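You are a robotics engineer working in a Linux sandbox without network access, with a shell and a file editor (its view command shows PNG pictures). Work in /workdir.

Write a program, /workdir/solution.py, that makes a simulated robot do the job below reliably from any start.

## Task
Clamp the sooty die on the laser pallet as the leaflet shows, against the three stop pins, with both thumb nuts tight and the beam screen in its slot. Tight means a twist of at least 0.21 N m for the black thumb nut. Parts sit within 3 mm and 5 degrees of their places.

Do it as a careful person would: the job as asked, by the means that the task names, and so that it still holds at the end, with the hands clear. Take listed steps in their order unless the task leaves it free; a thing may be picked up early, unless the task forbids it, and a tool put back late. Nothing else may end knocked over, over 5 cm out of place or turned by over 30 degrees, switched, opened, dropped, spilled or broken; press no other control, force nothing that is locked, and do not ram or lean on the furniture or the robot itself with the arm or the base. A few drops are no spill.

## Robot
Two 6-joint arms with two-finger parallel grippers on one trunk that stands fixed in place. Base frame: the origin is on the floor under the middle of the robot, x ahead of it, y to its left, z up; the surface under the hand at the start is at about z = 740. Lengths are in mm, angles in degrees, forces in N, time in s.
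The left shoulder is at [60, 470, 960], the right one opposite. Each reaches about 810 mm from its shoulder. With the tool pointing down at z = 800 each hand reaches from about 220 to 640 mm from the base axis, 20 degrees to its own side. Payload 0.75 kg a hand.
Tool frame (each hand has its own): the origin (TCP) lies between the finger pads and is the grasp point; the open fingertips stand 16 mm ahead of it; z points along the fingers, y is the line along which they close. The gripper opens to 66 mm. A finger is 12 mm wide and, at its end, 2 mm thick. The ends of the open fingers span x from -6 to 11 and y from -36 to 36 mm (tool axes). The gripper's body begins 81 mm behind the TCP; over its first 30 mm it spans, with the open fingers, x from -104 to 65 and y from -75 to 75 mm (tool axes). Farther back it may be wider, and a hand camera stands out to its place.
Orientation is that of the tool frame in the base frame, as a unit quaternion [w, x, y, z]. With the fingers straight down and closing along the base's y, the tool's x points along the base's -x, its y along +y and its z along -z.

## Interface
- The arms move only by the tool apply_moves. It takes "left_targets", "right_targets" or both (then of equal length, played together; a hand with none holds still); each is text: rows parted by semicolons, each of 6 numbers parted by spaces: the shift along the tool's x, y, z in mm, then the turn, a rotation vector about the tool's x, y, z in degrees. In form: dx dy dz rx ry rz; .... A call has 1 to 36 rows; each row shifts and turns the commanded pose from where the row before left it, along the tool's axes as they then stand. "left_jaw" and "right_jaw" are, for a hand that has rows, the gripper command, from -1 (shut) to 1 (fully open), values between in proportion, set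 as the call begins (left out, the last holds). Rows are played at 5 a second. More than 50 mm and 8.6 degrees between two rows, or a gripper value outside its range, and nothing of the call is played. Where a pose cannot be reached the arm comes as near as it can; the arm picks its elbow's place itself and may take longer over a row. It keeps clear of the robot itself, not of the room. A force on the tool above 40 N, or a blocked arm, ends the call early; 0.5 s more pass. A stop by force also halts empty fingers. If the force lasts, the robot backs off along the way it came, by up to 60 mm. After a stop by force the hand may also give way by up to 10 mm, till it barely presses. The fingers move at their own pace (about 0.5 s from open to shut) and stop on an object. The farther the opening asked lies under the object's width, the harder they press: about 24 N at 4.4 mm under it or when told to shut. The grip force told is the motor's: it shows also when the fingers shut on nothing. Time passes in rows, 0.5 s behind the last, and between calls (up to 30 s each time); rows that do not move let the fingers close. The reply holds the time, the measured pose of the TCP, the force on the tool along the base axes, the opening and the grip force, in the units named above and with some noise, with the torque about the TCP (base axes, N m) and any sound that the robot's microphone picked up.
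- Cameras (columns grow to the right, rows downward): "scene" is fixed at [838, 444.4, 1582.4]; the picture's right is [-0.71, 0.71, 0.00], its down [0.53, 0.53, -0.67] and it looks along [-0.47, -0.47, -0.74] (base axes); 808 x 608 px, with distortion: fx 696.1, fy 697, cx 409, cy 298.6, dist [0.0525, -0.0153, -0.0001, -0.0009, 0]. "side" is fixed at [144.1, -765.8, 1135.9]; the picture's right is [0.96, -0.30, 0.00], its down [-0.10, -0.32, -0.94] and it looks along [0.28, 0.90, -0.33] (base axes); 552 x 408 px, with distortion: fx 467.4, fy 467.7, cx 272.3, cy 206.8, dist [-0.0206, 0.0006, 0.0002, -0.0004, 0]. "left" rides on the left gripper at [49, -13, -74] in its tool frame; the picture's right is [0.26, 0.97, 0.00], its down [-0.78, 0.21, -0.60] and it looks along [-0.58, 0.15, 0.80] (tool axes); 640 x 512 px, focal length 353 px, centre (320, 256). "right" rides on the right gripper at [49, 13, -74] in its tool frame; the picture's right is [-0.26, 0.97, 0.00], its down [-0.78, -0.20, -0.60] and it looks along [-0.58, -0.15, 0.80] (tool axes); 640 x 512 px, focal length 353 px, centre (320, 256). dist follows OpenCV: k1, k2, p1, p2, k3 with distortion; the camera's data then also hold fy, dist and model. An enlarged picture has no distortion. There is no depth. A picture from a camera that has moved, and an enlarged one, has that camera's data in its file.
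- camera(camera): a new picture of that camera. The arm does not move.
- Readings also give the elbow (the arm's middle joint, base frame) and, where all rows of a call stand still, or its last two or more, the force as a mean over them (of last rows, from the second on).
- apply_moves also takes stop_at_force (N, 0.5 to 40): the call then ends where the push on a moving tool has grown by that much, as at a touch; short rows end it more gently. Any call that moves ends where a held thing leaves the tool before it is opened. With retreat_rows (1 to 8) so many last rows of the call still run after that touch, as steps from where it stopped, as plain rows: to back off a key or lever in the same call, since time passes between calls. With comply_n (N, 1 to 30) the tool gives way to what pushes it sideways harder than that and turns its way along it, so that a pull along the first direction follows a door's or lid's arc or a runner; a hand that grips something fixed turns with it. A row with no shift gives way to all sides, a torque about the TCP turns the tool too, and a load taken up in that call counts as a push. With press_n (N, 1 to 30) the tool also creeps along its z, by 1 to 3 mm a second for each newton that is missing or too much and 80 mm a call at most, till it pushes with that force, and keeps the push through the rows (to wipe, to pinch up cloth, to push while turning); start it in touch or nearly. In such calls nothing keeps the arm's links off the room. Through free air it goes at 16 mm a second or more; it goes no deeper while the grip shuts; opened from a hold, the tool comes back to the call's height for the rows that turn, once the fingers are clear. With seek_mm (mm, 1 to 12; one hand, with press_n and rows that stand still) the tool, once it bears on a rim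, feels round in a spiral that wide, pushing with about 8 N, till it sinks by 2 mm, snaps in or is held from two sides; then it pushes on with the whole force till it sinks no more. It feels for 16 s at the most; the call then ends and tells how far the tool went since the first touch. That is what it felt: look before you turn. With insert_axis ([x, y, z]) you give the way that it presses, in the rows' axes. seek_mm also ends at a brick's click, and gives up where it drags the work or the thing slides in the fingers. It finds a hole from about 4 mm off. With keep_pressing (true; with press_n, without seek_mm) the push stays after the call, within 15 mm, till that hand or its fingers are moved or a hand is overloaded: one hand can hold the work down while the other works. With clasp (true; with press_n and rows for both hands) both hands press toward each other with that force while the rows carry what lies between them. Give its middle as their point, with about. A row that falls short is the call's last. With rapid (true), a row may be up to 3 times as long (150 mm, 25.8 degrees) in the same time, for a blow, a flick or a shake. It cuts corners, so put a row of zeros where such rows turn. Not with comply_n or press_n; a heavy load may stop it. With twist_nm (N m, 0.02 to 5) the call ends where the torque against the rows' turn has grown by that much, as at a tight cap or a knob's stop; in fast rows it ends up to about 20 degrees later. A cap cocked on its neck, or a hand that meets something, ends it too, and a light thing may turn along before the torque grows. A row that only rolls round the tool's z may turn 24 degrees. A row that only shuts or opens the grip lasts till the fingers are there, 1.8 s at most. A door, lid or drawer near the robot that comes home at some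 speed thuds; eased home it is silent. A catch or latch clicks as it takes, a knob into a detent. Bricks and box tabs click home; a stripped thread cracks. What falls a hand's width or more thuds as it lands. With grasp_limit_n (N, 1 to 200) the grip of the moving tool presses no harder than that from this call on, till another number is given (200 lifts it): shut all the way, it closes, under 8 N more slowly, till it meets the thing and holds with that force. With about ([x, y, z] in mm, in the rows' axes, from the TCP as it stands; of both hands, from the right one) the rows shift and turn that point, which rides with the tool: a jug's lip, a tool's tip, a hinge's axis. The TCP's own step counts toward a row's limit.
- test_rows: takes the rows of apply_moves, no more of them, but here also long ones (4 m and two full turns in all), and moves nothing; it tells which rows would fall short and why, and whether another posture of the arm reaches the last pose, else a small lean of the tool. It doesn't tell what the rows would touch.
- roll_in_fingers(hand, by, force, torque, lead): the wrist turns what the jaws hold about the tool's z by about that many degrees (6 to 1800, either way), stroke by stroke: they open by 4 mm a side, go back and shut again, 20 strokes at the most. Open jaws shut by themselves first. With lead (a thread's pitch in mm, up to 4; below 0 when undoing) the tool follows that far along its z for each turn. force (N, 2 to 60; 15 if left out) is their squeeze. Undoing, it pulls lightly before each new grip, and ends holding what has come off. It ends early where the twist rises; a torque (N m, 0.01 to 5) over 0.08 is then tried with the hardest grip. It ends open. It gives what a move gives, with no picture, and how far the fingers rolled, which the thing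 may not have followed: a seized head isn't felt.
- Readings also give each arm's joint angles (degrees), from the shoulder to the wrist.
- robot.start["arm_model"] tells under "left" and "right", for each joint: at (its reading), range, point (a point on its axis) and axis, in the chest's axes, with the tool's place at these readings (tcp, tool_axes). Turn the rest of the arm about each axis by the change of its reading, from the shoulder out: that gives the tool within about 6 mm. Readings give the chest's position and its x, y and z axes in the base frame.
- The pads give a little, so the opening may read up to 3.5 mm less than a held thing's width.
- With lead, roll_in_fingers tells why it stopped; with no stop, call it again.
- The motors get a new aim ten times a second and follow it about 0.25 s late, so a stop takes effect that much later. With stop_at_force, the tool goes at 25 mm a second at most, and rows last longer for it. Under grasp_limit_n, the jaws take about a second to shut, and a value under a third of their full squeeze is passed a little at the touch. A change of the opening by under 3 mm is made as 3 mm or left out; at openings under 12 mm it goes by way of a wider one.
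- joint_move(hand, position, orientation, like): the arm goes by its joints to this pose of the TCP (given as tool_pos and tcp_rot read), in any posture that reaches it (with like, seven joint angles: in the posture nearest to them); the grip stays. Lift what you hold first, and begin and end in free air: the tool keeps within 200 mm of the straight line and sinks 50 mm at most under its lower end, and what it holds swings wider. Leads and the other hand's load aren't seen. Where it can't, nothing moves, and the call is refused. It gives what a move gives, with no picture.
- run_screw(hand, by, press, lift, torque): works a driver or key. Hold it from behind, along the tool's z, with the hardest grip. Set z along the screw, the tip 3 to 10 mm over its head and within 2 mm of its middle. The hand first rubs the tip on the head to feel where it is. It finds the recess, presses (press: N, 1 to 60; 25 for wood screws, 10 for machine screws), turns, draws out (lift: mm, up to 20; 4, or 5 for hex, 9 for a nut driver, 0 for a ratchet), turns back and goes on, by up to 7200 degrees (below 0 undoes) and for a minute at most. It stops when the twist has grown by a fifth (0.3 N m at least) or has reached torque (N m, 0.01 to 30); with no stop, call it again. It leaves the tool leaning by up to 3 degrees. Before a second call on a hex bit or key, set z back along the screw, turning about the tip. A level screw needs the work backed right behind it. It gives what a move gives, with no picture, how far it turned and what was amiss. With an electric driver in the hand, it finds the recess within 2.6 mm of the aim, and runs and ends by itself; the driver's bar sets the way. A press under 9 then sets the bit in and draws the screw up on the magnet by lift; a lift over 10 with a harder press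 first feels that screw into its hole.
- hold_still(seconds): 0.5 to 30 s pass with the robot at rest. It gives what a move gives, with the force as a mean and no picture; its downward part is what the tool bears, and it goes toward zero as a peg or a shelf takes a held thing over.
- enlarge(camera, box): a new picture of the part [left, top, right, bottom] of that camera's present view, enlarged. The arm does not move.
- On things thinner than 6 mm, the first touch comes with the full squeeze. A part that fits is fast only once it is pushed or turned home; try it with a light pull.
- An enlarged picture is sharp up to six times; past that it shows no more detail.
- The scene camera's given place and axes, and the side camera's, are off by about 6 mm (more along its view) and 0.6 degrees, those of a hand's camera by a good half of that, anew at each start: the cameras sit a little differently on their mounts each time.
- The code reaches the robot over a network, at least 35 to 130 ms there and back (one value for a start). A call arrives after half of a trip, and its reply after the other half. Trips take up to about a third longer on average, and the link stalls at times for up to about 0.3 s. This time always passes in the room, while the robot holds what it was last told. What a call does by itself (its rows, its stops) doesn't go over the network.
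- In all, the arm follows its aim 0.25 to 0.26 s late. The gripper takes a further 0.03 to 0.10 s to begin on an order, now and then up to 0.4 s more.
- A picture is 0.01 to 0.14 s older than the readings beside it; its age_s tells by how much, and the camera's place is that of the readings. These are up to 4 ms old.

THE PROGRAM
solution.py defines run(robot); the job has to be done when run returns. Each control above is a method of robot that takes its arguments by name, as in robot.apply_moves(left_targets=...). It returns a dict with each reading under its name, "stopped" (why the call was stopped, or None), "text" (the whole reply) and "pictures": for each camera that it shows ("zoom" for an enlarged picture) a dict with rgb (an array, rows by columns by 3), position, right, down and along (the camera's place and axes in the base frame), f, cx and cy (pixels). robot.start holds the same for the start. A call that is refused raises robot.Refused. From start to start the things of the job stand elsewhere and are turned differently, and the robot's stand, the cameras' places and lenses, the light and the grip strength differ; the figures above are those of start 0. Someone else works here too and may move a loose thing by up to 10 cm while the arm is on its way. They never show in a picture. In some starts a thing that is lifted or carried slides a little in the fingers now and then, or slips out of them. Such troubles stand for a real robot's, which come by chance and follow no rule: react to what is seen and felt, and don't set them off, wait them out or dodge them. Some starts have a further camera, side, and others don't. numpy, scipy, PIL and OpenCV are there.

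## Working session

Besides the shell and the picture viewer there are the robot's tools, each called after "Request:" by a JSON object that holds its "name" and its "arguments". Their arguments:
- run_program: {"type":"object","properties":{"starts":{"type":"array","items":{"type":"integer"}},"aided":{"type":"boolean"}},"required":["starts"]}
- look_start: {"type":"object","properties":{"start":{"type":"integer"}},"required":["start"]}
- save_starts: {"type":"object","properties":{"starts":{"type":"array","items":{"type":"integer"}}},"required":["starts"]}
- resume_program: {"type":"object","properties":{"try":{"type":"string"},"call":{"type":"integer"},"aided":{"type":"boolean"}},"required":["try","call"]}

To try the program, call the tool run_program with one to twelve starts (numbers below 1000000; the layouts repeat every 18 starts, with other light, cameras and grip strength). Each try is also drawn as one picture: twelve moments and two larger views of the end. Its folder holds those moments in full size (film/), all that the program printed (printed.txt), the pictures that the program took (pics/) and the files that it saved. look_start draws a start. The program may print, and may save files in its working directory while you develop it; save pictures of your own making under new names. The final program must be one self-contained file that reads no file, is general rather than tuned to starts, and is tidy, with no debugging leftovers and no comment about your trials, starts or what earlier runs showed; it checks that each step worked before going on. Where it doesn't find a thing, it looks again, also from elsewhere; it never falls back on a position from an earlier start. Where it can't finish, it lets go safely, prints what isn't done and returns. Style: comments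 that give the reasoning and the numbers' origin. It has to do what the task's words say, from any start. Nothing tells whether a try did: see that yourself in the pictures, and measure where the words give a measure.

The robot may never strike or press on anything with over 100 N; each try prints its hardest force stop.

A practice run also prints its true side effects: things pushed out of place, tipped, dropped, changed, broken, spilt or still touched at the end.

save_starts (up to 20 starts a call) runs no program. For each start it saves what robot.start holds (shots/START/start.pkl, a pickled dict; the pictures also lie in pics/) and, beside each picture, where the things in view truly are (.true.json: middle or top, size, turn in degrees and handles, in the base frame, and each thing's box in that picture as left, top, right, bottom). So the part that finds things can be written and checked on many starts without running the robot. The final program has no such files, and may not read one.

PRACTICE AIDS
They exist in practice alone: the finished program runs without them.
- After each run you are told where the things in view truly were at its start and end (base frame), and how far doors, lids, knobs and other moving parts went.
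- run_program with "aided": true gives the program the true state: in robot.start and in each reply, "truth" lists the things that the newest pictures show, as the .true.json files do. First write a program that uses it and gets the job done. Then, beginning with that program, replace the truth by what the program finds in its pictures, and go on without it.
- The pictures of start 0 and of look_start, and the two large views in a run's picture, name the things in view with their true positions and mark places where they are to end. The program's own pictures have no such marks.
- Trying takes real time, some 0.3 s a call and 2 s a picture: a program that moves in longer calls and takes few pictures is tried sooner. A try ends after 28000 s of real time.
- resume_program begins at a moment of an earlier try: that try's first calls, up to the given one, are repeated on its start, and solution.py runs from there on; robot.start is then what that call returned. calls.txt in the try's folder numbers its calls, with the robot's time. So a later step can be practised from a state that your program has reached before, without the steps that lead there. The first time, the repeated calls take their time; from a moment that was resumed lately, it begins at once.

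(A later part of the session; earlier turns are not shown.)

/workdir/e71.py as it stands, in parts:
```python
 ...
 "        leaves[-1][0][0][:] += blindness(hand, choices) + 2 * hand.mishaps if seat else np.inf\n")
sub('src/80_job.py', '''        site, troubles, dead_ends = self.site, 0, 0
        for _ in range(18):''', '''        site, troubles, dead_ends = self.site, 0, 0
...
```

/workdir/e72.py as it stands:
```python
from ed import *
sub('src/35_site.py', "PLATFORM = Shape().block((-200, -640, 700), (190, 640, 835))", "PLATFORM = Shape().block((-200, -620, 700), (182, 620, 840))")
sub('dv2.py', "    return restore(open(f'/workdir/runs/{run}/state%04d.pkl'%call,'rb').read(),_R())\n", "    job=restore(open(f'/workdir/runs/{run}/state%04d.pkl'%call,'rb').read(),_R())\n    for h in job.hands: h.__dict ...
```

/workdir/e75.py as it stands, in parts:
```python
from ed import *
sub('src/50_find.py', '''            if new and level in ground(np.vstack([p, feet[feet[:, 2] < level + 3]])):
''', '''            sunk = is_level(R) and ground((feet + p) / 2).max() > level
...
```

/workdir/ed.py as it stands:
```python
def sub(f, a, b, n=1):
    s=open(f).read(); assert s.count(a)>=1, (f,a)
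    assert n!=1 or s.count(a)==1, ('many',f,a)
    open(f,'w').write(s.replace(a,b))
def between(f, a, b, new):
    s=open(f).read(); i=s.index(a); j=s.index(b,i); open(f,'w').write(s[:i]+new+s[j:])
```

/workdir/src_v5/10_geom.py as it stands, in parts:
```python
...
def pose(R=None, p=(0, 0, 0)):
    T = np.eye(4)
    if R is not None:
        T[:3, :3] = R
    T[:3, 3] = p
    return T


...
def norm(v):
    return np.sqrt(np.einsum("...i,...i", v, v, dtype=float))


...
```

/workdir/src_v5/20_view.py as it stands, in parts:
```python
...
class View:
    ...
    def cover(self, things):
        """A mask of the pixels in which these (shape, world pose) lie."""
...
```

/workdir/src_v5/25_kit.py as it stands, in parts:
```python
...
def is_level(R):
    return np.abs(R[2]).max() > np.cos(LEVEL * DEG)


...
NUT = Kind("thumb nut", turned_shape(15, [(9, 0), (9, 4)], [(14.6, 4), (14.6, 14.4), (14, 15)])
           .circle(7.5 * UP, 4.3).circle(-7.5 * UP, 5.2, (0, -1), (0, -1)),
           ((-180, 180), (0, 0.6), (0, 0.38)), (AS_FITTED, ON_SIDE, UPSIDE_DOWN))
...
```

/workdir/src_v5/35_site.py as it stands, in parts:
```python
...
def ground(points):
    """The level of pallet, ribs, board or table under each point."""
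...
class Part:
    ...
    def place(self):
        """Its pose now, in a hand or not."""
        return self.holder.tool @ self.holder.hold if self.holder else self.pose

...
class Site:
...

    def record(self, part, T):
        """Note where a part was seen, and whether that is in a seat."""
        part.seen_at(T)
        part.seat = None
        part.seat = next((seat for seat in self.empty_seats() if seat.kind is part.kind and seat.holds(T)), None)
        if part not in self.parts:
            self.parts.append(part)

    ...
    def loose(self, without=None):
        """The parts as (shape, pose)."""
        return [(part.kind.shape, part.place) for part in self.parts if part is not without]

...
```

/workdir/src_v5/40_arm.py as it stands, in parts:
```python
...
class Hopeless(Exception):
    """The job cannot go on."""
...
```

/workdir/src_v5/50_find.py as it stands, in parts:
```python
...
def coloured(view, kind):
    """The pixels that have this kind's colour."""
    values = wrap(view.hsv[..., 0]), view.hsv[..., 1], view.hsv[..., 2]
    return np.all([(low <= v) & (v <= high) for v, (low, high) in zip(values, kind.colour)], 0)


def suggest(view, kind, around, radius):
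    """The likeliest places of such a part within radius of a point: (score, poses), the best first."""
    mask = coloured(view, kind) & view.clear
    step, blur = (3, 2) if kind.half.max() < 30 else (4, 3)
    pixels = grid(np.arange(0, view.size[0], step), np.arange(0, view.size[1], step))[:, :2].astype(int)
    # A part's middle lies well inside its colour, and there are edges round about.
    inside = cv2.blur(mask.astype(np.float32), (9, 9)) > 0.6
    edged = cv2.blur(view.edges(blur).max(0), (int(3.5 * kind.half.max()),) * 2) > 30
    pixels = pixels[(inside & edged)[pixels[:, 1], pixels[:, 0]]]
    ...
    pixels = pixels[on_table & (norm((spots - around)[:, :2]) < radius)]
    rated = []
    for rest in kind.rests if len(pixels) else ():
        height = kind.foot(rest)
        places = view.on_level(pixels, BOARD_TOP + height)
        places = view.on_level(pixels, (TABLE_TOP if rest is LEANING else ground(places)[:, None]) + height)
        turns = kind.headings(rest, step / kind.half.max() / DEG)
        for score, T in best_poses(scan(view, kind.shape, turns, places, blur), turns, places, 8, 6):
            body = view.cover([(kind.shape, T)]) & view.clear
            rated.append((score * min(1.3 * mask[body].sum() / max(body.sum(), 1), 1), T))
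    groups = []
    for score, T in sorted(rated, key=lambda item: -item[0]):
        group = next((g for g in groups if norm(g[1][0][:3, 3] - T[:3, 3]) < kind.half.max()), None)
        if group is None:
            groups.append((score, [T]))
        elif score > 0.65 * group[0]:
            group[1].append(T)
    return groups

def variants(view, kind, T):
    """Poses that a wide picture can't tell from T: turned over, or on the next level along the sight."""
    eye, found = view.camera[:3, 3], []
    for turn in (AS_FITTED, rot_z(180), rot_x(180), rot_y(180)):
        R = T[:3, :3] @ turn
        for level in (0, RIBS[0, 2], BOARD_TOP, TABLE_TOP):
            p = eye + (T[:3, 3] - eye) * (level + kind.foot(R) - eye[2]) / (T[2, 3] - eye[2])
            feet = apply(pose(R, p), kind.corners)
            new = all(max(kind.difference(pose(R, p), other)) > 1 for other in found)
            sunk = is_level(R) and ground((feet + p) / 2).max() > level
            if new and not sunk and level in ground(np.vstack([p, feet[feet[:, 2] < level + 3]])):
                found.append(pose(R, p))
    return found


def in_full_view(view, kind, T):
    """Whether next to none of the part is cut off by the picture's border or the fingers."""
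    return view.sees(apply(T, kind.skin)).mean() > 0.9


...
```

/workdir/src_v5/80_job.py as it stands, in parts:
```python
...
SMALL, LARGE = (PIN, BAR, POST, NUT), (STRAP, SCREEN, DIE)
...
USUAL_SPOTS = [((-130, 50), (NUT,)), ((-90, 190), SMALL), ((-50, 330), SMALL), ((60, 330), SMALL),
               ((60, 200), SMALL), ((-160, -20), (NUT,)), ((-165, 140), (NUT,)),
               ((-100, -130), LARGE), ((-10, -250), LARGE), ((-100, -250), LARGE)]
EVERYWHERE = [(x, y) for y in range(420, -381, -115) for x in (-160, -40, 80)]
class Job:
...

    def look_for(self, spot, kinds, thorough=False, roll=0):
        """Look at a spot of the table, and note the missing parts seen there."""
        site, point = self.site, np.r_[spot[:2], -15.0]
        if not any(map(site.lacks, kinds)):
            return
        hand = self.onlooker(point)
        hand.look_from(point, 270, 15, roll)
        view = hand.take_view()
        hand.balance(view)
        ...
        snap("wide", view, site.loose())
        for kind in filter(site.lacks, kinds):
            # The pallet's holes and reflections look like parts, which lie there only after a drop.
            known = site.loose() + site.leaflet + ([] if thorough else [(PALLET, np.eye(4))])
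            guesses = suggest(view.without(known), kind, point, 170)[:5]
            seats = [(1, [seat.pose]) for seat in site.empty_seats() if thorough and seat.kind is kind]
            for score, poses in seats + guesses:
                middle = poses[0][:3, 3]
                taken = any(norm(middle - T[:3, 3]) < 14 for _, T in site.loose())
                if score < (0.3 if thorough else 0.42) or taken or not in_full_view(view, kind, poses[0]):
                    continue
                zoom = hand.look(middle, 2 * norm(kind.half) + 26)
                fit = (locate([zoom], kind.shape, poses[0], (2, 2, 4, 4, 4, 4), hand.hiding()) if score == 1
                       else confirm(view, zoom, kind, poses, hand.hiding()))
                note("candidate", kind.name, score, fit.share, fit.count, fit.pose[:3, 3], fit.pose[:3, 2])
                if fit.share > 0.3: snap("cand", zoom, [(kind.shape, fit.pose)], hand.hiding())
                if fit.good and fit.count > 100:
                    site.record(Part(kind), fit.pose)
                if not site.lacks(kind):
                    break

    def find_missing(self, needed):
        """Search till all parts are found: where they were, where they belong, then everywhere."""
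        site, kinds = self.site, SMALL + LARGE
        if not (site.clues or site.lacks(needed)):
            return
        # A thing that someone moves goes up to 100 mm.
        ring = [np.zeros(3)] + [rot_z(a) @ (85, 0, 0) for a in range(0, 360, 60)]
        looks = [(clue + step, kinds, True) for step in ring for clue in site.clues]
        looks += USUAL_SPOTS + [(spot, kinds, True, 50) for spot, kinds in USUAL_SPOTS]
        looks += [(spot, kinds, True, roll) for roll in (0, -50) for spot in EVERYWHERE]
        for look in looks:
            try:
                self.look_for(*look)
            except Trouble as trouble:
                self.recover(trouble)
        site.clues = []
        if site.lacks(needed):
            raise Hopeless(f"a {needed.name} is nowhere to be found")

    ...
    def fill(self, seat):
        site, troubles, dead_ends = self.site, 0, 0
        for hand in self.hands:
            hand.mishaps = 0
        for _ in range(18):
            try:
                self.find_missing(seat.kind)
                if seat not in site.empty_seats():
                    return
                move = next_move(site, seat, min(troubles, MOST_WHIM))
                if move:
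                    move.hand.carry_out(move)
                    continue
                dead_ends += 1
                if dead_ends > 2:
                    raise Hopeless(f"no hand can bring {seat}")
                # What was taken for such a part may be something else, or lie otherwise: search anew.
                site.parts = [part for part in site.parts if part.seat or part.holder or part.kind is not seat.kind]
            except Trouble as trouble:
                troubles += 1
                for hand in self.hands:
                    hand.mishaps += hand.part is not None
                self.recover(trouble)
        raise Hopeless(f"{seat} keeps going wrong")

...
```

View /workdir/pics/m.png

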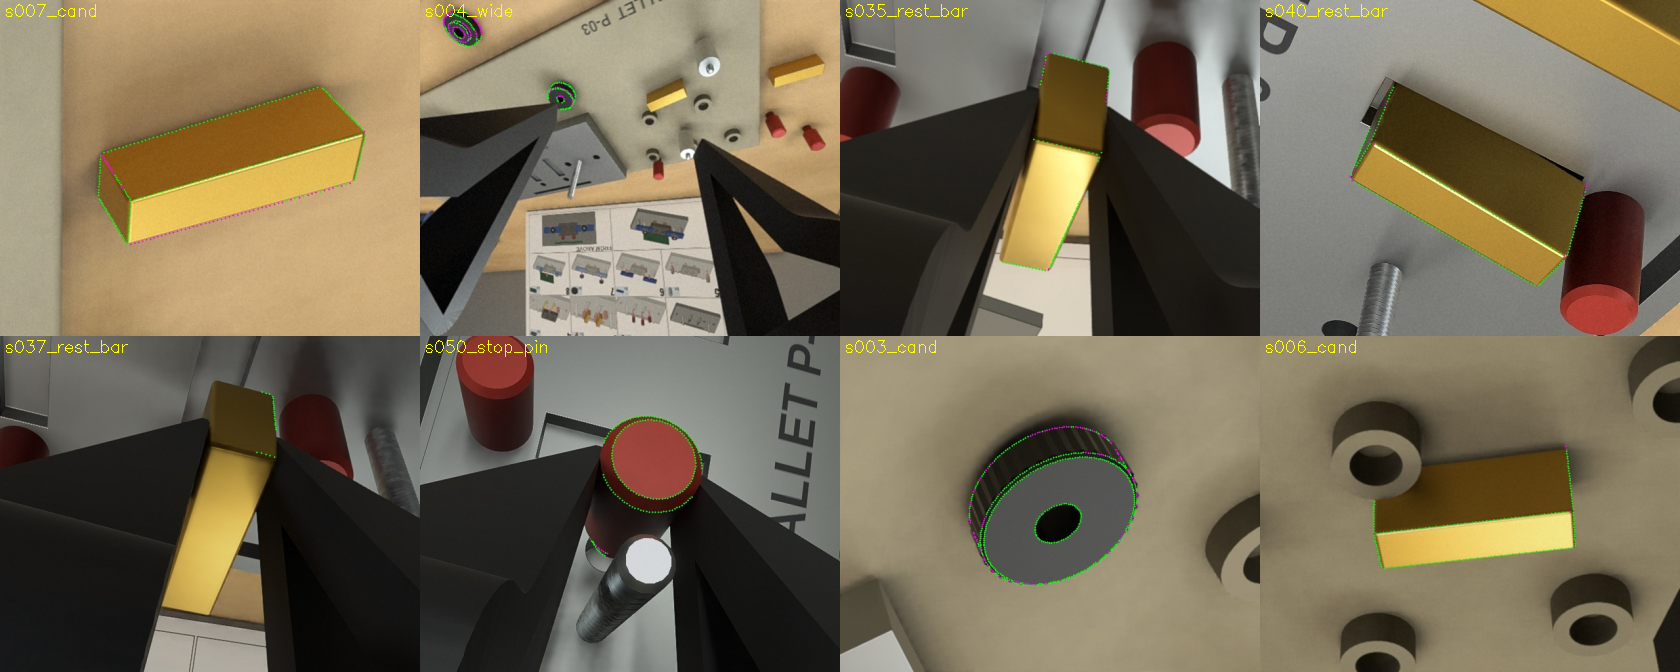

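```bash
cd /workdir; cat > e77.py <<'EOF'
from ed import *
sub('src/50_find.py', '''def suggest(view, kind, around, radius):''', '''def filled(view, mask, kind, T):
    """How much of what the picture can show of a part at T lies in the mask."""
    body = view.cover([(kind.shape, T)]) & view.clear
    return mask[body].sum() / max(body.sum(), 1)


def suggest(view, kind, around, radius):''')
sub('src/50_find.py', '''            body = view.cover([(kind.shape, T)]) & view.clear
            rated.append((score * min(1.3 * mask[body].sum() / max(body.sum(), 1), 1), T))
''', '''            rated.append((score * min(1.3 * filled(view, mask, kind, T), 1), T))
''')
sub('src/50_find.py', '''            sunk = is_level(R) and ground((feet + p) / 2).max() > level
            if new and not sunk and level in ground(np.vstack([p, feet[feet[:, 2] < level + 3]])):
                found.append(pose(R, p))
''', '''            # A level part rests on the highest thing under its middle half, a leaning one on its lowest corner.
            under = [ground((feet + p) / 2).max()] if is_level(R) else ground(feet[feet[:, 2] < level + 3])
            if new and level in under:
                found.append(pose(R, p))
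''')
sub('src/35_site.py', '''    def record(self, part, T):''', '''    def taken(self, point):
        """Whether a known part is there; no two of them can be nearer than the thinnest is wide."""
        return any(norm(point - part.place[:3, 3]) < 11 for part in self.parts)

    def record(self, part, T):''')
sub('src/80_job.py', '''                taken = any(norm(middle - T[:3, 3]) < 14 for _, T in site.loose())
                if score < (0.3 if thorough else 0.42) or taken or not in_full_view(view, kind, poses[0]):
''', '''                if score < (0.3 if thorough else 0.42) or site.taken(middle) or not in_full_view(view, kind, poses[0]):
''')
sub('src/80_job.py', '''                if fit.good and fit.count > 100:
''', '''                # An empty pocket has a bar's edges, but not its colour.
                real = fit.good and fit.count > 100 and filled(view, coloured(view, kind), kind, fit.pose) > 0.25
                if real and not site.taken(fit.pose[:3, 3]):
''')
sub('src/80_job.py', "               ((60, 200), SMALL), ((-160, -20), (NUT,)), ((-165, 140), (NUT,)),\n", "               ((60, 200), SMALL), ((-140, 330), SMALL), ((-160, -20), (NUT,)), ((-165, 140), (NUT,)),\n")
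sub('src/80_job.py', "    def look_for(self, spot, kinds, thorough=False, roll=0):", "    def look_for(self, spot, kinds, thorough, roll):")
sub('src/80_job.py', '''    def find_missing(self, needed):
        """Search till all parts are found: where they were, where they belong, then everywhere."""
''', '''    def find_missing(self, needed, roll):
        """Search till all parts are found: where they were, where they belong, then everywhere."""
''')
sub('src/80_job.py', '''        looks = [(clue + step, kinds, True) for step in ring for clue in site.clues]
        looks += USUAL_SPOTS + [(spot, kinds, True, 50) for spot, kinds in USUAL_SPOTS]
        looks += [(spot, kinds, True, roll) for roll in (0, -50) for spot in EVERYWHERE]
''', '''        looks = [(clue + step, kinds, True, roll) for step in ring for clue in site.clues]
        looks += [(spot, usual, turn > 0, roll + turn) for turn in (0, 50) for spot, usual in USUAL_SPOTS]
        looks += [(spot, kinds, True, roll + turn) for turn in (0, -50) for spot in EVERYWHERE]
''')
sub('src/80_job.py', "                self.find_missing(seat.kind)\n", "                self.find_missing(seat.kind, -25 * dead_ends)\n")
sub('src/80_job.py', '''                if dead_ends > 2:
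                    raise Hopeless(f"no hand can bring {seat}")
                # What was taken for such a part may be something else, or lie otherwise: search anew.
                site.parts = [part for part in site.parts if part.seat or part.holder or part.kind is not seat.kind]
''', '''                if dead_ends > 3:
                    raise Hopeless(f"no hand can bring {seat}")
                # What was taken for a part may be something else, or lie otherwise: search anew, from elsewhere.
                site.parts = [part for part in site.parts if part.seat or part.holder]
''')
EOF
python e77.py; ./mk.sh; python lint.py | grep -v "in top"; python st.py runs/020_start*; python nuts.py runs/020_start{42,47,49,50,51,52} 2>&1 | cut -c1-220 | head -60
```

```text
attrs? ['BytesIO', 'Pickler', 'Unpickler', '__module__', 'apply_moves', 'cached_property', 'default_rng', 'discard', 'enlarge', 'equations', 'joint_move', 'normal', 'process_time', 'simplices', 'time', 'uniform']
unused ['__getattr__', '__str__', 'persistent_id', 'persistent_load', 'restore']
long [16, 37, 1980]
start42 Lpin1 Lpin1 Lpin1 Lbar1 Lbar1 Rdie*1 Ldie1 Lpost1 Lpost2 Lstrap1 Rstrap1 Lnut1 Lnut1 Rscr1
start47 Lpin1 Lpin0! Lpin1 Lpin*1 Lpin1 Lbar1 Lbar1 Rdie1 Lpost1 Lpost1 Lstrap1 Rstrap1 Lnut*1 Lnut1 Lnut*1 Lnut1 Rscr1
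start49 Lpin1 Lpin1 Lpin1 Lbar1 Lbar1 Rdie*1 Ldie1 Lpost1 Lpost*1 Lpost1 Lstrap1 Rstrap1 Lnut1 Lnut1 Rscr2
start50 Lpin1 Lpin1 Lpin1 Lbar1 Lbar1 Rdie*0! Rdie*1 Ldie1 Lpost1 Lpost1 Lstrap1 Lstrap1 Lnut1 Lnut1 Rscr1
start51 Lpin1 Lpin1 Lpin1 Lbar1 Lbar1 Rdie*1 Ldie1- Ldie1 Lpost1 Lpost1 Lstrap*1 Lstrap1 Rstrap1 Lnut1 Lnut1 Rscr*0 Lscr1
start52 Lpin1 Lpin1 Lpin1 Lbar1 Lbar1 Rdie*1 Ldie1 Lpost1 Lpost2 Lstrap1 Rstrap2 Lnut1 Lnut1 Rscr1
start53 Lpin1 Lpin*1 Rpin1 Lpin*0! Lpin*1 Lpin1 Lbar1 Lbar*1 Rbar1 Rdie1 Lpost1 Lpost*1 Rpost1 Rstrap1 Rstrap1 Lnut1 Rnut1 Rscr1
start55 Lpin1 Lpin1 Lpin1 Lbar1 Lbar1 Rdie*1 Ldie1 Lpost1 Lpost1 Lstrap1 Rstrap2 Lnut1 Lnut1 Rscr1
start56 
start57 Lpin1 Lpin1 Lpin1 Lbar1 Lbar1 Rdie*1 Ldie1 Lpost1 Lpost1 Lstrap1 Rstrap1 Lnut1 Lnut1 Rscr1
start59 Lpin1 Lpin1 Lpin1 Lbar1 Lbar1 Rdie*1 Rdie1 Lpost1 Lpost1 Lstrap1 Rstrap1 Lnut1 Lnut1 Rscr1
start64 Lpin4 Lbar*1 Lpost*1 Lpin2 Lpin*1 Lpin1 Lbar1 Lbar1 Rdie*1 Ldie1 Lpost1 Lpost0! Lpost*1 Lpost1 Lstrap1 Rstrap2 Lnut1 Lnut0! Lnut1 Rscr1
== runs/020_start42
  left 33 + 0.22
      2040 False 55.33 30:0.03 45:0.06 60:0.02 75:0.04 90:0.03 105:0.06 120:0.05 135:0.08 150:0.07 165:0.01 180:0.03 195:0.01 210:0.05 225:0.05 240:0.04
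  left 19 - 0.40
      1879 False 55.37 15:-0.08 30:-0.02 45:-0.01 60:0.09 75:-0.09 90:-0.09 105:0.04 120:-0.02 135:0.11
      2014 False 54.58 15:0.06 30:0.05 45:0.01 60:-0.00 75:-0.03 90:-0.06 105:0.06 120:-0.06 135:0.17
      2149 False 54.13 3:0.08 6:-0.00 9:0.01 12:0.00 15:-0.01 30:0.05 45:0.05 60:-0.01 75:-0.03 90:0.05 105:0.00 120:0.06 135:0.00
      2212 True 53.77 15:0.04 30:0.07 45:0.19 48:0.21 51:0.29 54:0.33 57:0.26 60:0.40 63:0.40
  left 33 + 0.40
      2229 True 55.83 12:0.07/w27.7 15:0.06/w27.5 30:0.06 33:-0.01 36:0.03 39:0.03 42:0.06 57:0.03 72:0.01 87:0.06 102:0.05 117:0.02 132:0.11 147:0.11 162:0.21 165:0.22 168:0.24 171:0.23 174:0.28 177:0.31 180:0.33 183:0.
  left 17 - 0.40
      2227 True 53.87 3:0.10 6:0.28 9:0.35 12:0.43 15:0.50
== runs/020_start47
  left 33 + 0.22
      2018 False 55.65 30:0.04 45:0.02 60:-0.00 75:0.03 90:0.04 105:0.01 120:0.02 135:0.05 150:0.08 165:0.07 180:0.05 195:0.05 210:0.04 225:0.05 240:0.04
      2188 True 54.59 30:0.05 45:0.02 60:0.02 75:0.01 90:0.09 105:0.02 120:0.03 135:0.05 150:0.03 165:0.16 168:0.16 171:0.08 174:0.16 177:0.20 180:0.19 183:0.23 186:0.25
  right 19 - 0.40
      1868 False 55.30 15:-0.03 30:-0.01 45:0.00 60:0.02 75:0.07 90:0.04 105:0.06 120:0.13 135:0.06
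      2002 False 54.68 15:-0.01 30:-0.04 45:-0.01 60:0.05 75:0.04 90:0.04 105:0.09 120:0.04 135:-0.05
      2138 False 54.25 15:-0.03 30:0.08 45:0.05 60:0.01 75:-0.08 90:-0.01 105:-0.00 120:-0.01 135:-0.07
      2204 True 54.02 15:0.08 30:0.06 45:0.11 60:0.33 63:0.42 66:0.43
  left 33 + 0.40
      2212 True 55.52 3:0.08 6:0.24 9:0.27 12:0.28 15:0.32 18:0.38 21:0.38 24:0.45
  right 19 - 0.40
      2230 True 54.14 3:0.16/w28.1 6:0.14/w27.8 9:0.03/w27.6 12:0.03/w26.9 15:-0.08/w26.6 18:0.17 21:0.35 24:0.43 27:0.43
== runs/020_start49
  left 33 + 0.22
      2040 False 55.37 30:0.06/w26.5 45:0.01/w26.5 60:0.08/w26.5 75:0.05/w26.5 90:0.08/w26.5 105:0.01/w26.5 120:0.05/w26.5 135:0.06/w26.5 150:0.06/w26.5 165:0.07/w26.5 180:0.02/w26.5 195:0.00/w26.5 210:0.04/w26.5 225:-0.
  left 23 - 0.40
      1898 False 55.38 45:-0.02/w26.5 60:-0.02/w26.5 75:-0.02/w26.5 90:0.02/w26.5 105:-0.00/w26.5 120:0.01/w26.5 135:-0.04/w26.5 150:-0.01/w26.5 165:0.08/w26.5
      2032 False 55.05 45:0.00/w26.5 60:0.01/w26.5 75:-0.02/w26.5 90:-0.02/w26.5 105:-0.08/w26.5 120:-0.00/w26.5 135:-0.03/w26.5 150:0.08/w26.5 165:0.07/w26.5
      2168 False 54.47 45:-0.01/w26.5 60:-0.01/w26.5 75:0.02/w26.5 90:-0.01/w26.5 105:-0.08/w26.5 120:-0.06/w26.5 135:-0.06/w26.5 150:0.07/w26.5 165:0.09/w26.5
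      2222 True 53.74 45:0.09/w26.5 60:0.13/w26.5 75:0.31/w26.5 78:0.37/w26.5 81:0.39/w26.5 84:0.43/w26.5
  left 33 + 0.40
      2217 True 55.94 36:0.07/w26.5 39:0.03/w26.5 42:0.06/w26.5 57:-0.01/w26.5 72:-0.00/w26.5 87:0.03/w26.5 102:0.08/w26.5 117:0.12/w26.5 132:0.16/w26.5 135:0.12/w26.5 138:0.15/w26.5 141:0.16/w26.5 144:0.16/w26.5 147:0.1
  left 23 - 0.40
      2266 True 53.92 3:0.28/w27.8 6:0.28/w28.3 9:0.25/w28.3 12:0.18/w28.3 15:0.21/w28.3 18:0.13/w28.3 21:0.11/w28.3 24:0.08/w27.8 27:-0.01/w27.6 30:-0.03/w27.1 33:-0.09/w26.7 36:0.25/w26.5 39:0.35/w26.5 42:0.36/w26.9 45
== runs/020_start50
  left 33 + 0.22
      2040 False 55.63 30:0.03 45:0.05 60:0.02 75:0.04 90:0.03 105:0.07 120:0.07 135:0.06 150:0.09 165:0.06 180:0.03 195:0.06 210:0.04 225:0.08 240:0.07
  left 33 - 0.40
      2040 False 55.44 30:0.07 45:0.04 60:0.03 75:0.01 90:-0.00 105:0.07 120:0.09 135:0.04 150:0.06 165:0.05 180:0.02 195:0.06 210:0.06 225:0.03 240:0.05
      2208 True 54.76 30:0.06 45:0.00 60:0.07 75:0.03 90:0.07 105:0.04 120:0.08 135:0.06 150:0.16 153:0.26 156:0.22 159:0.20 162:0.27 165:0.28 168:0.28 171:0.31 174:0.33 177:0.40 180:0.39 183:0.44
  left 33 + 0.40
      2223 True 56.00 6:0.04/w27.8 9:-0.02/w27.8 12:0.08/w27.8 15:0.10/w27.8 30:0.08/w27.8 45:0.08/w27.8 60:0.07/w27.7 75:0.06 78:-0.02 81:0.08 84:0.04 87:0.03 102:0.05 117:0.04 132:0.05 147:0.14 162:0.24 165:0.31 168:0.
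  left 33 - 0.40
      2217 True 55.68 3:0.39/w26.6 6:0.37/w26.9 9:0.38/w27.2
== runs/020_start51
  left 33 + 0.22
      2018 False 55.39 30:0.06 45:0.07 60:0.03 75:0.05 90:0.04 105:0.03 120:0.04 135:0.04 150:0.04 165:0.09 180:0.08 195:0.05 210:0.07 225:0.07 240:0.08
  left 13 - 0.40
      1868 False 55.28 15:0.00 30:-0.16 45:-0.00 60:-0.11 75:0.09 90:-0.08
      1958 False 55.04 15:0.11 30:0.01 45:-0.04 60:0.07 75:0.00 90:0.01
      2048 False 54.77 15:-0.03 30:0.10 45:-0.03 60:0.07 75:-0.02 90:-0.02
      2138 False 54.45 15:0.09 30:0.01 45:-0.08 60:-0.04 75:-0.00 90:-0.01
      2228 False 54.01 15:0.08 30:0.09 45:-0.01 60:0.04 75:0.20 78:0.37 81:0.35 84:0.34 87:0.34 90:0.38
      2236 True 54.01 3:0.24/w26.5 6:0.39/w26.5 9:0.42/w26.5
  left 33 + 0.40
      2218 True 55.93 60:0.05/w27.8 75:0.05/w27.8 90:0.07/w27.8 105:0.07/w27.8 120:0.07/w27.8 135:0.07/w27.6 150:0.06/w26.5 153:0.08 156:0.15 159:0.16 162:0.14 165:0.19 168:0.15 171:0.17 174:0.20 177:0.26 180:0.27 183:0.
  left 13 - 0.40
```

```bash
cd /workdir; cat > e78.py <<'EOF'
from ed import *
sub('src/50_find.py', '''            # A level part rests on the highest thing under its middle half, a leaning one on its lowest corner.
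            under = [ground((feet + p) / 2).max()] if is_level(R) else ground(feet[feet[:, 2] < level + 3])
''', '''            # A level part rests on the highest thing under its middle third, a leaning one on its lowest corner.
            under = [ground((feet + 2 * p) / 3).max()] if is_level(R) else ground(feet[feet[:, 2] < level + 3])
''')
EOF
python e78.py; awk '/MOVE/{n++} n==1' runs/020_start64/notes.txt | grep -v -E "snap| fit " | cut -c1-170 | head -90
```

```text
  277   45 MOVE left stop pin 0.22 the stop pin at (32, 24) on the pallet [ 26.25 250.93  -1.  ] [ 21.31  39.74  84.54  -9.54  62.82 -54.77] [ 35.42  52.72  57.45   9.51 
  288   45 calibrate left 0.92 1017 [-0.07 -0.05  0.48 -0.   -0.03  0.1 ] [0.75 0.69 0.71 0.14 0.16 0.12]
  294   47 measure stop pin 0.93 254 [-0.13  0.07 -0.04 -0.06  0.15 -0.  ] [ 26.12 251.    -1.04]
  297   47 settle left [-0.28 -0.25  1.75] 0.20 [ 0.01  0.31 -0.17 -0.13  0.03  0.1 ]
  304   48 measure stop pin 0.95 275 [ 0.06  0.06  0.43 -0.13  0.11  0.  ] [ 26.18 251.06  -0.57]
  304   48 settle left [ 0.73  0.17 -1.2 ] 0.12 [ 0.07 -0.2   0.12 -0.05  0.13  0.18]
  306   48 shut 14.40 [ 0.59 -0.49  0.14]
  319   49 calibrate left 0.89 339 [-0.91  0.49 -0.26  0.53  0.3  -0.04] [0.67 0.67 0.57 0.17 0.17 0.12]
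  326   50 measure stop pin 0.99 241 [ 0.76  1.   -0.29  0.1  -0.11  0.17] [31.28 26.12 37.72]
  329   50 settle left [1.54 0.2  1.87] 0.45 [ 0.06  0.22 -0.07  0.1   0.19  0.28]
  331   50 settle left [ 0.14  0.47 -0.97] 0.32 [-0.03 -0.1   0.02  0.22  0.02 -0.35]
  332   50 down 13.00 [-0.06  0.19 14.23] [-5.8  2.9  0.6]
  333   50 down 11.00 [ 0.43 -0.03 11.64] [ 1.4 -0.8  3.7]
  334   51 down 9.00 [ 0.22 -0.33 11.34] [-0.8  0.8  5.7]
  335   51 down 6.50 [ 0.22 -0.32 11.25] [-2.3  2.   7.3]
  336   51 down 4.00 [ 0.32 -0.31 11.14] [-7.   5.9  9.4]
  341   51 calibrate left 0.82 310 [-0.36  0.5   0.16  0.17  0.18 -0.1 ] [0.22 0.23 0.24 0.13 0.11 0.08]
  347   52 measure stop pin 1.00 234 [ 0.06  0.04  0.01  0.39 -0.19  0.  ] [33.21 24.74 37.09]
  350   53 settle left [ 0.88 -0.67  0.32] 0.29 [-0.05 -0.25  0.57  0.15 -0.31  0.11]
  352   53 settle left [-0.42  0.23 -2.1 ] 0.16 [-0.02 -0.18 -0.05  0.03  0.11  0.09]
  353   53 settle left [-0.41  0.15  0.77] 0.44 [-0.04 -0.19  0.57  0.12 -0.72  0.09]
  354   53 down 13.00 [ 0.58 -0.64 16.02] [ 4.2 -3.4  0.8]
  355   53 down 11.00 [ 0.28 -0.08 11.74] [0.1 0.2 4.7]
  356   53 down 9.00 [-0.02 -0.27 11.22] [-11.2   7.5   4.2]
  357   53 down 6.50 [ 0.27 -1.09 10.66] [ 3.  -2.2 12.9]
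  358   53 down 4.00 [ 0.17 -1.09 10.56] [-2.9  3.1 11.8]
  364   53 calibrate left 0.85 323 [-0.18  0.49 -0.45  0.23  0.14 -0.02] [0.16 0.18 0.18 0.11 0.09 0.07]
  369   55 measure stop pin 0.99 234 [ 0.36  0.02  0.31  0.28 -2.2  -0.08] [32.43 24.7  37.2 ]
  373   55 settle left [ 2.37 -2.05  2.21] 0.30 [-0.03 -0.39  1.18  0.05 -0.58 -0.4 ]
  374   55 settle left [ 2.26 -1.67  0.63] 0.48 [-0.07 -0.2   0.5   0.17  0.17 -0.05]
  376   55 settle left [-0.08 -0.09 -1.45] 0.38 [-0.02 -0.3   0.31  0.05 -0.2   0.28]
  376   55 down 13.00 [-0.77  0.39 12.75] [11.9 -7.7 -2.8]
  377   55 down 11.00 [-1.37  0.18 11.24] [-6.   4.8  1.1]
  379   55 down 9.00 [-0.58 -0.9  11.39] [-2.5  0.4  4.6]
  380   55 down 6.50 [-0.49 -1.21 11.11] [-1.4  0.6  9.4]
  381   55 down 4.00 [-0.44 -1.55 11.11] [-2.7  2.1 11.3]
  387   55 calibrate left 0.90 344 [ 0.06  0.17 -0.25  0.19  0.09 -0.04] [0.26 0.26 0.26 0.11 0.09 0.08]
  391   57 measure stop pin 0.99 236 [ 0.16  0.01  0.15  0.08 -1.1  -0.07] [33.17 24.06 37.48]
  395   57 settle left [ 0.82 -0.16 -0.06] 0.22 [ 0.11 -0.08  0.11 -0.23  0.06  0.25]
  396   57 settle left [ 0.46 -0.63 -0.45] 0.17 [ 0.   -0.08  0.05 -0.11  0.18  0.11]
  398   57 settle left [-0.74 -0.04 -0.48] 0.15 [-0.04  0.04 -0.16 -0.03  0.07 -0.13]
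  399   57 settle left [ 1.45 -1.13  1.77] 0.29 [-0.02 -0.02  0.38  0.03 -0.06 -0.03]
  401   57 settle left [-1.23  1.06 -1.11] 0.30 [ 0.02  0.01 -0.21  0.02 -0.1   0.05]
  403   57 down 13.00 [-0.05 -0.65 14.14] [-8.2  5.9  0.3]
  404   57 down 11.00 [-0.79 -0.39 12.72] [ 1.7 -1.4  2. ]
  405   57 down 9.00 [-0.14  0.07 11.63] [ 1.8 -0.5  4.8]
  406   57 down 6.50 [ 0.36  0.36 11.24] [-0.7  1.4  6. ]
  408   57 down 4.00 [0.15 0.74 5.91] [-0.7 -0.3  2.4]
  409   57 down 1.50 [-0.26  1.41  1.94] [ 3.  -1.7  1.1]
  411   57 down -1.00 [-0.07  0.51  0.33] [-11.    8.5   2. ]
  412   57 down -3.50 [0.34 0.52 0.31] [-14.4  11.5   5.6]
  421   58 calibrate left 0.86 655 [ 0.13 -0.29  0.43 -0.21 -0.1   0.13] [0.21 0.21 0.22 0.1  0.09 0.07]
  424   59 measure stop pin 0.98 225 [-0.23 -0.37  0.12 -0.17  0.05 -0.  ] [32.67 23.77  7.12]
  424   59 PLACED stop pin the stop pin at (32, 24) on the pallet [ 0.37 -0.23  0.12 -0.05 -0.17  0.  ]
  424   59 CHECKPOINT 134 248.90
```

```bash
cd /workdir; grep -E "MOVE|TROUBLE|PLACED|LOOK|candidate|measure (heel|thumb)" runs/020_start64/notes.txt | sed 's/ on the pallet//' | cut -c1-140 | awk '$1>1100' | head -60; grep -h "PLACED die the" runs/020*/notes.txt | cut -c1-120;  grep -H "PLACED die None" runs/020_start51/notes.txt; grep -h INSPECT runs/020*/notes.txt | grep -E "die|False" | cut -c1-120
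```

```text
 1112  163 PLACED die the die at (0, 0) [ 0.85  0.1  -0.05 -0.05  0.12  0.02]
 1113  164 MOVE left heel post 0.00 the heel post at (0, 100) [-110.56  202.78    6.5 ] [ 30.65  21.44 116.97   0.28  43.13  29.46] [ 33.97 
 1122  165 measure heel post 0.87 381 [-0.6   0.21  0.4   0.08  0.1  -0.  ] [-111.16  202.99    6.9 ]
 1128  167 measure heel post 0.85 404 [ 0.18  0.13  0.5   0.04  0.08 -0.  ] [-110.98  203.12    7.  ]
 1142  169 measure heel post 0.86 370 [ 0.07 -0.34 -0.57  0.27  0.19  0.  ] [ 0.9  99.54 44.33]
 1175  170 measure heel post 0.87 338 [-0.08 -0.47  0.42  0.18  0.05 -0.  ] [ 0.41 99.76 14.92]
 1175  170 PLACED heel post the heel post at (0, 100) [ 0.41 -0.24  0.42  0.01  0.19  0.  ]
 1175  171 MOVE left heel post 2.01 the heel post at (0, -100) [-123.07   59.61    6.5 ] [ 59.18  27.91 112.69 -50.17  35.78  99.44] [ 42.56
 1186  172 measure heel post 0.94 459 [-0.36  0.24  0.43 -0.07  0.17 -0.  ] [-123.43   59.85    6.93]
 1193  174 measure heel post 0.95 413 [ 0.05 -0.24  0.54 -0.03  0.29  0.  ] [-123.38   59.61    7.04]
 1207  174 TROUBLE the heel post has slipped in the fingers
 1216  177 MOVE left heel post 9.00 the heel post at (10, 270) [  -0.05 -100.57   24.97] [ 54.3   52.12  55.63 -21.81  50.42  43.92] [ 24.59
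 1232  180 measure heel post 0.95 368 [ 0.14  0.09 -1.33  1.2  -2.1   0.07] [  7.41 269.47  21.45]
 1250  182 measure heel post 0.84 369 [ 0.43 -1.61  0.31  0.3   0.01  0.  ] [ 10.95 268.63   6.81]
 1250  182 PLACED heel post None [ 0.95 -1.37  0.31  0.28  0.11  0.  ]
 1250  182 MOVE left heel post 4.71 the heel post at (0, -100) [ 10.95 268.63   6.5 ] [ 23.29  48.2   70.65 -16.84  87.46 146.94] [ 42.37  5
 1260  184 measure heel post 0.84 423 [ 0.03 -0.23  0.1   0.07 -0.05  0.  ] [ 11.05 268.42   6.6 ]
 1265  185 measure heel post 0.92 399 [-0.05 -0.2   0.12 -0.05 -0.06  0.  ] [ 11.07 268.22   6.62]
 1285  187 measure heel post 0.89 237 [ 0.04  0.77  0.18 -0.14 -0.21  0.05] [  0.33 -99.27  42.07]
 1307  188 measure heel post 0.95 230 [-0.39 -0.53  0.25 -0.04 -0.12 -0.  ] [ -0.53 -99.61  14.75]
 1307  188 PLACED heel post the heel post at (0, -100) [-0.53  0.39  0.25 -0.12  0.04  0.  ]
 1307  189 MOVE left strap clamp 0.00 the strap clamp at (0, 72) [-113.64  -94.55   -6.12] [ 57.2   57.69  50.91   0.09  72.87 146.01] [ 37.
 1371  194 PLACED strap clamp the strap clamp at (0, 72) [-0.16 -0.96 -0.67  1.02  0.15 -0.22]
 1372  194 MOVE right strap clamp 1.93 the strap clamp at (0, -72) [-113.45 -228.07   -6.12] [ 37.63  27.19 113.64  32.16  30.24 -77.79] [ 4
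 1457  202 PLACED strap clamp the strap clamp at (0, -72) [-0.84  0.44 -0.12  0.21 -0.27 -0.04]
 1458  202 MOVE left thumb nut 0.00 the thumb nut at (0, 70) [-113.87   15.26  -12.5 ] [50.15 41.27 84.52  0.12 55.86 49.09] [36.85 42.46 66
 1468  204 measure thumb nut 0.75 413 [-0.41 -0.14  0.36 -0.29  0.09  0.  ] [-114.28   15.11  -12.14]
 1474  205 measure thumb nut 0.75 421 [ 0.06  0.06  0.34 -0.04 -0.24  0.  ] [-114.22   15.18  -12.16]
 1483  207 measure thumb nut 0.80 393 [-0.38 -0.55  0.39 -0.01  0.25  0.07] [-1.59 68.87 87.11]
 1506  208 measure thumb nut 0.77 421 [-0.18  0.16  0.23 -0.23  0.55  0.  ] [-0.18 70.16 61.73]
 1506  208 PLACED thumb nut the thumb nut at (0, 70) [-0.18  0.16  0.23 -0.23  0.55  0.  ]
 1506  209 MOVE left thumb nut 0.89 the thumb nut at (0, -70) [-148.95  155.27  -12.5 ] [ 51.55  23.95 122.56 -35.05  37.58 109.73] [ 45.9  
 1513  210 measure thumb nut 0.11 65 [-0.75 -3.18 -0.19  1.53 -0.08  0.  ] [-149.7   152.09  -12.69]
 1513  211 TROUBLE the thumb nut is not where it was
 1524  212 LOOK left [-148.95  155.27    0.  ] ['thumb nut']
 1527  213 candidate thumb nut 1 0.24 90 [ -0.68 -69.62  56.02] [-0.05  0.06  1.  ]
 1529  214 candidate thumb nut 0.77 0.82 455 [-103.06  115.38  -12.24] [0. 0. 1.]
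 1529  214 MOVE left thumb nut 1.00 the thumb nut at (0, -70) [-103.06  115.38  -12.5 ] [  31.47   30.38  109.05   30.79   41.82 -102.95] [ 
 1537  216 measure thumb nut 0.81 466 [-0.65  0.5   1.21  0.01  0.05 -0.  ] [-103.71  115.88  -11.29]
 1542  217 measure thumb nut 0.84 428 [-0.02 -0.33  0.56  0.1   0.05  0.  ] [-103.73  115.55  -11.94]
 1555  219 measure thumb nut 0.78 315 [ 0.52  0.26  0.89  0.23 -0.03  0.03] [ -0.24 -70.23  90.16]
 1580  220 measure thumb nut 0.81 468 [-0.27  0.12 -0.03 -0.12  0.19 -0.  ] [ -0.03 -69.71  61.47]
 1580  220 PLACED thumb nut the thumb nut at (0, -70) [-0.03  0.29 -0.03  0.1   0.2   0.  ]
 1589  221 measure thumb nut 0.67 369 [ 0.45 -0.47  1.02 -0.42 -0.43  0.  ] [ 0.27 69.69 62.74]
 1629  222 measure thumb nut 0.75 420 [ 0.29 -0.14 -1.09 -0.34  0.32 -0.  ] [ 0.29 69.86 60.82]
 1664  223 measure thumb nut 0.74 414 [ 0.33 -0.33  0.16 -0.36  0.3  -0.  ] [ 0.33 69.67 60.2 ]
 1697  224 measure thumb nut 0.71 397 [ 0.49 -0.08 -0.05 -0.36  0.2  -0.  ] [ 0.49 69.92 59.36]
 1733  225 measure thumb nut 0.75 422 [ 0.44 -0.26  0.1  -0.42  0.3  -0.  ] [ 0.44 69.74 58.69]
 1769  225 measure thumb nut 0.78 435 [ 0.48 -0.4   0.09 -0.43  0.22  0.  ] [ 0.48 69.6  58.  ]
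 1810  226 measure thumb nut 0.78 437 [ 0.45 -0.4  -0.09 -0.35  0.23  0.  ] [ 0.45 69.6  57.13]
 1857  227 measure thumb nut 0.73 396 [ 0.61 -0.29 -0.18 -0.39  0.29 -0.  ] [ 0.61 69.71 56.17]
 1903  228 measure thumb nut 0.74 389 [ 0.35 -0.15  0.29 -0.41  0.2  -0.  ] [ 0.35 69.85 55.68]
 1945  229 measure thumb nut 0.69 346 [ 0.44 -0.28 -0.22 -0.34  0.32 -0.  ] [ 0.44 69.72 54.68]
 1989  230 measure thumb nut 0.84 444 [ 0.39 -0.13 -0.3  -0.16  0.06  0.  ] [  0.05 -70.11  61.17]
 2038  231 measure thumb nut 0.92 437 [-0.02 -0.33  0.35 -0.1   0.05 -0.  ] [ -0.02 -70.33  61.06]
 2074  231 measure thumb nut 0.83 391 [-0.04 -0.27 -0.33  0.01  0.1   0.  ] [ -0.04 -70.27  60.26]
 2123  232 measure thumb nut 0.88 416 [ 0.44 -0.34  0.16  0.03  0.14 -0.  ] [  0.44 -70.34  59.95]
 2160  233 measure thumb nut 0.85 402 [ 0.03 -0.48  0.14 -0.02  0.1  -0.  ] [  0.03 -70.48  59.63]
 2198  233 measure thumb nut 0.89 419 [-0.1  -0.25 -0.21  0.05  0.16  0.  ] [ -0.1  -70.25  58.95]
 2242  234 measure thumb nut 0.84 397 [ 0.14 -0.05  0.06  0.01  0.11  0.  ] [  0.14 -70.05  58.54]
  775  101 PLACED die the die at (0, 0) on the pallet [ 0.39 -1.12 -0.11 -0.12  0.14  0.25]
 1007  155 PLACED die the die at (0, 0) on the pallet [-0.08 -0.08  0.1  -0.05 -0.05 -0.09]
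  808  111 PLACED die the die at (0, 0) on the pallet [-1.35 -0.54  0.58  0.32 -0.01  0.08]
  836  114 PLACED die the die at (0, 0) on the pallet [ 0.35 -0.23  0.14 -0.04  0.07  0.3 ]
  912  120 PLACED die the die at (0, 0) on the pallet [ 1.13  0.09  0.18 -0.03  0.13  0.1 ]
  769   98 PLACED die the die at (0, 0) on the pallet [ 0.7  -0.17 -0.01 -0.3   0.18  0.01]
  974  134 PLACED die the die at (0, 0) on the pallet [ 0.71 -0.28  0.12 -0.07 -0.03  0.01]
  816  106 PLACED die the die at (0, 0) on the pallet [ 1.01 -0.19  0.16 -0.17  0.2  -0.09]
  838  108 PLACED die the die at (0, 0) on the pallet [-0.05  0.5   0.32  0.35 -0.01  0.37]
  810  108 PLACED die the die at (0, 0) on the pallet [-0.5   0.08 -0.25 -0.04 -0.16  0.07]
 1112  163 PLACED die the die at (0, 0) on the pallet [ 0.85  0.1  -0.05 -0.05  0.12  0.02]
runs/020_start51/notes.txt:  763  101 PLACED die None [ 1.93 -1.44  0.48  0.12  0.35 -0.18]
runs/020_start51/notes.txt:  831  108 PLACED die None [ 2.42  0.11  0.14 -0.1   0.11 -0.28]
 2330  182 INSPECT heel post False (np.float64(0.6233766296600866), np.float64(0.3311873221960975))
 2336  183 INSPECT die True (np.float64(1.8198436841577101), np.float64(0.3142208380549481))
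 2733  252 INSPECT die True (np.float64(1.0538796109918958), np.float64(0.4229768595210608))
 2366  199 INSPECT die True (np.float64(1.6769991231621086), np.float64(0.4044399941315106))
 2256  191 INSPECT die True (np.float64(1.23332925824121), np.float64(0.4259501668401404))
 2669  215 INSPECT die True (np.float64(0.6858785062341408), np.float64(0.42823304655981814))
 2459  182 INSPECT die True (np.float64(1.6051669562993007), np.float64(0.35405903261443183))
 2512  218 INSPECT heel post False (np.float64(0.810562851630295), np.float64(0.06666422345359392))
 2517  220 INSPECT die True (np.float64(1.5107239183618875), np.float64(0.8460784005937442))
 2520  220 INSPECT stop pin False (np.float64(0.5552839136878179), np.float64(0.0))
 2410  184 INSPECT die True (np.float64(0.8856854557115078), np.float64(0.39392996306895284))
 2333  187 INSPECT die True (np.float64(0.9582661053345809), np.float64(0.36155503772437947))
 2289  188 INSPECT die True (np.float64(1.2431441527758487), np.float64(0.4016658747303929))
 2874  253 INSPECT die True (np.float64(1.3248761589053109), np.float64(1.109829577394257))
```

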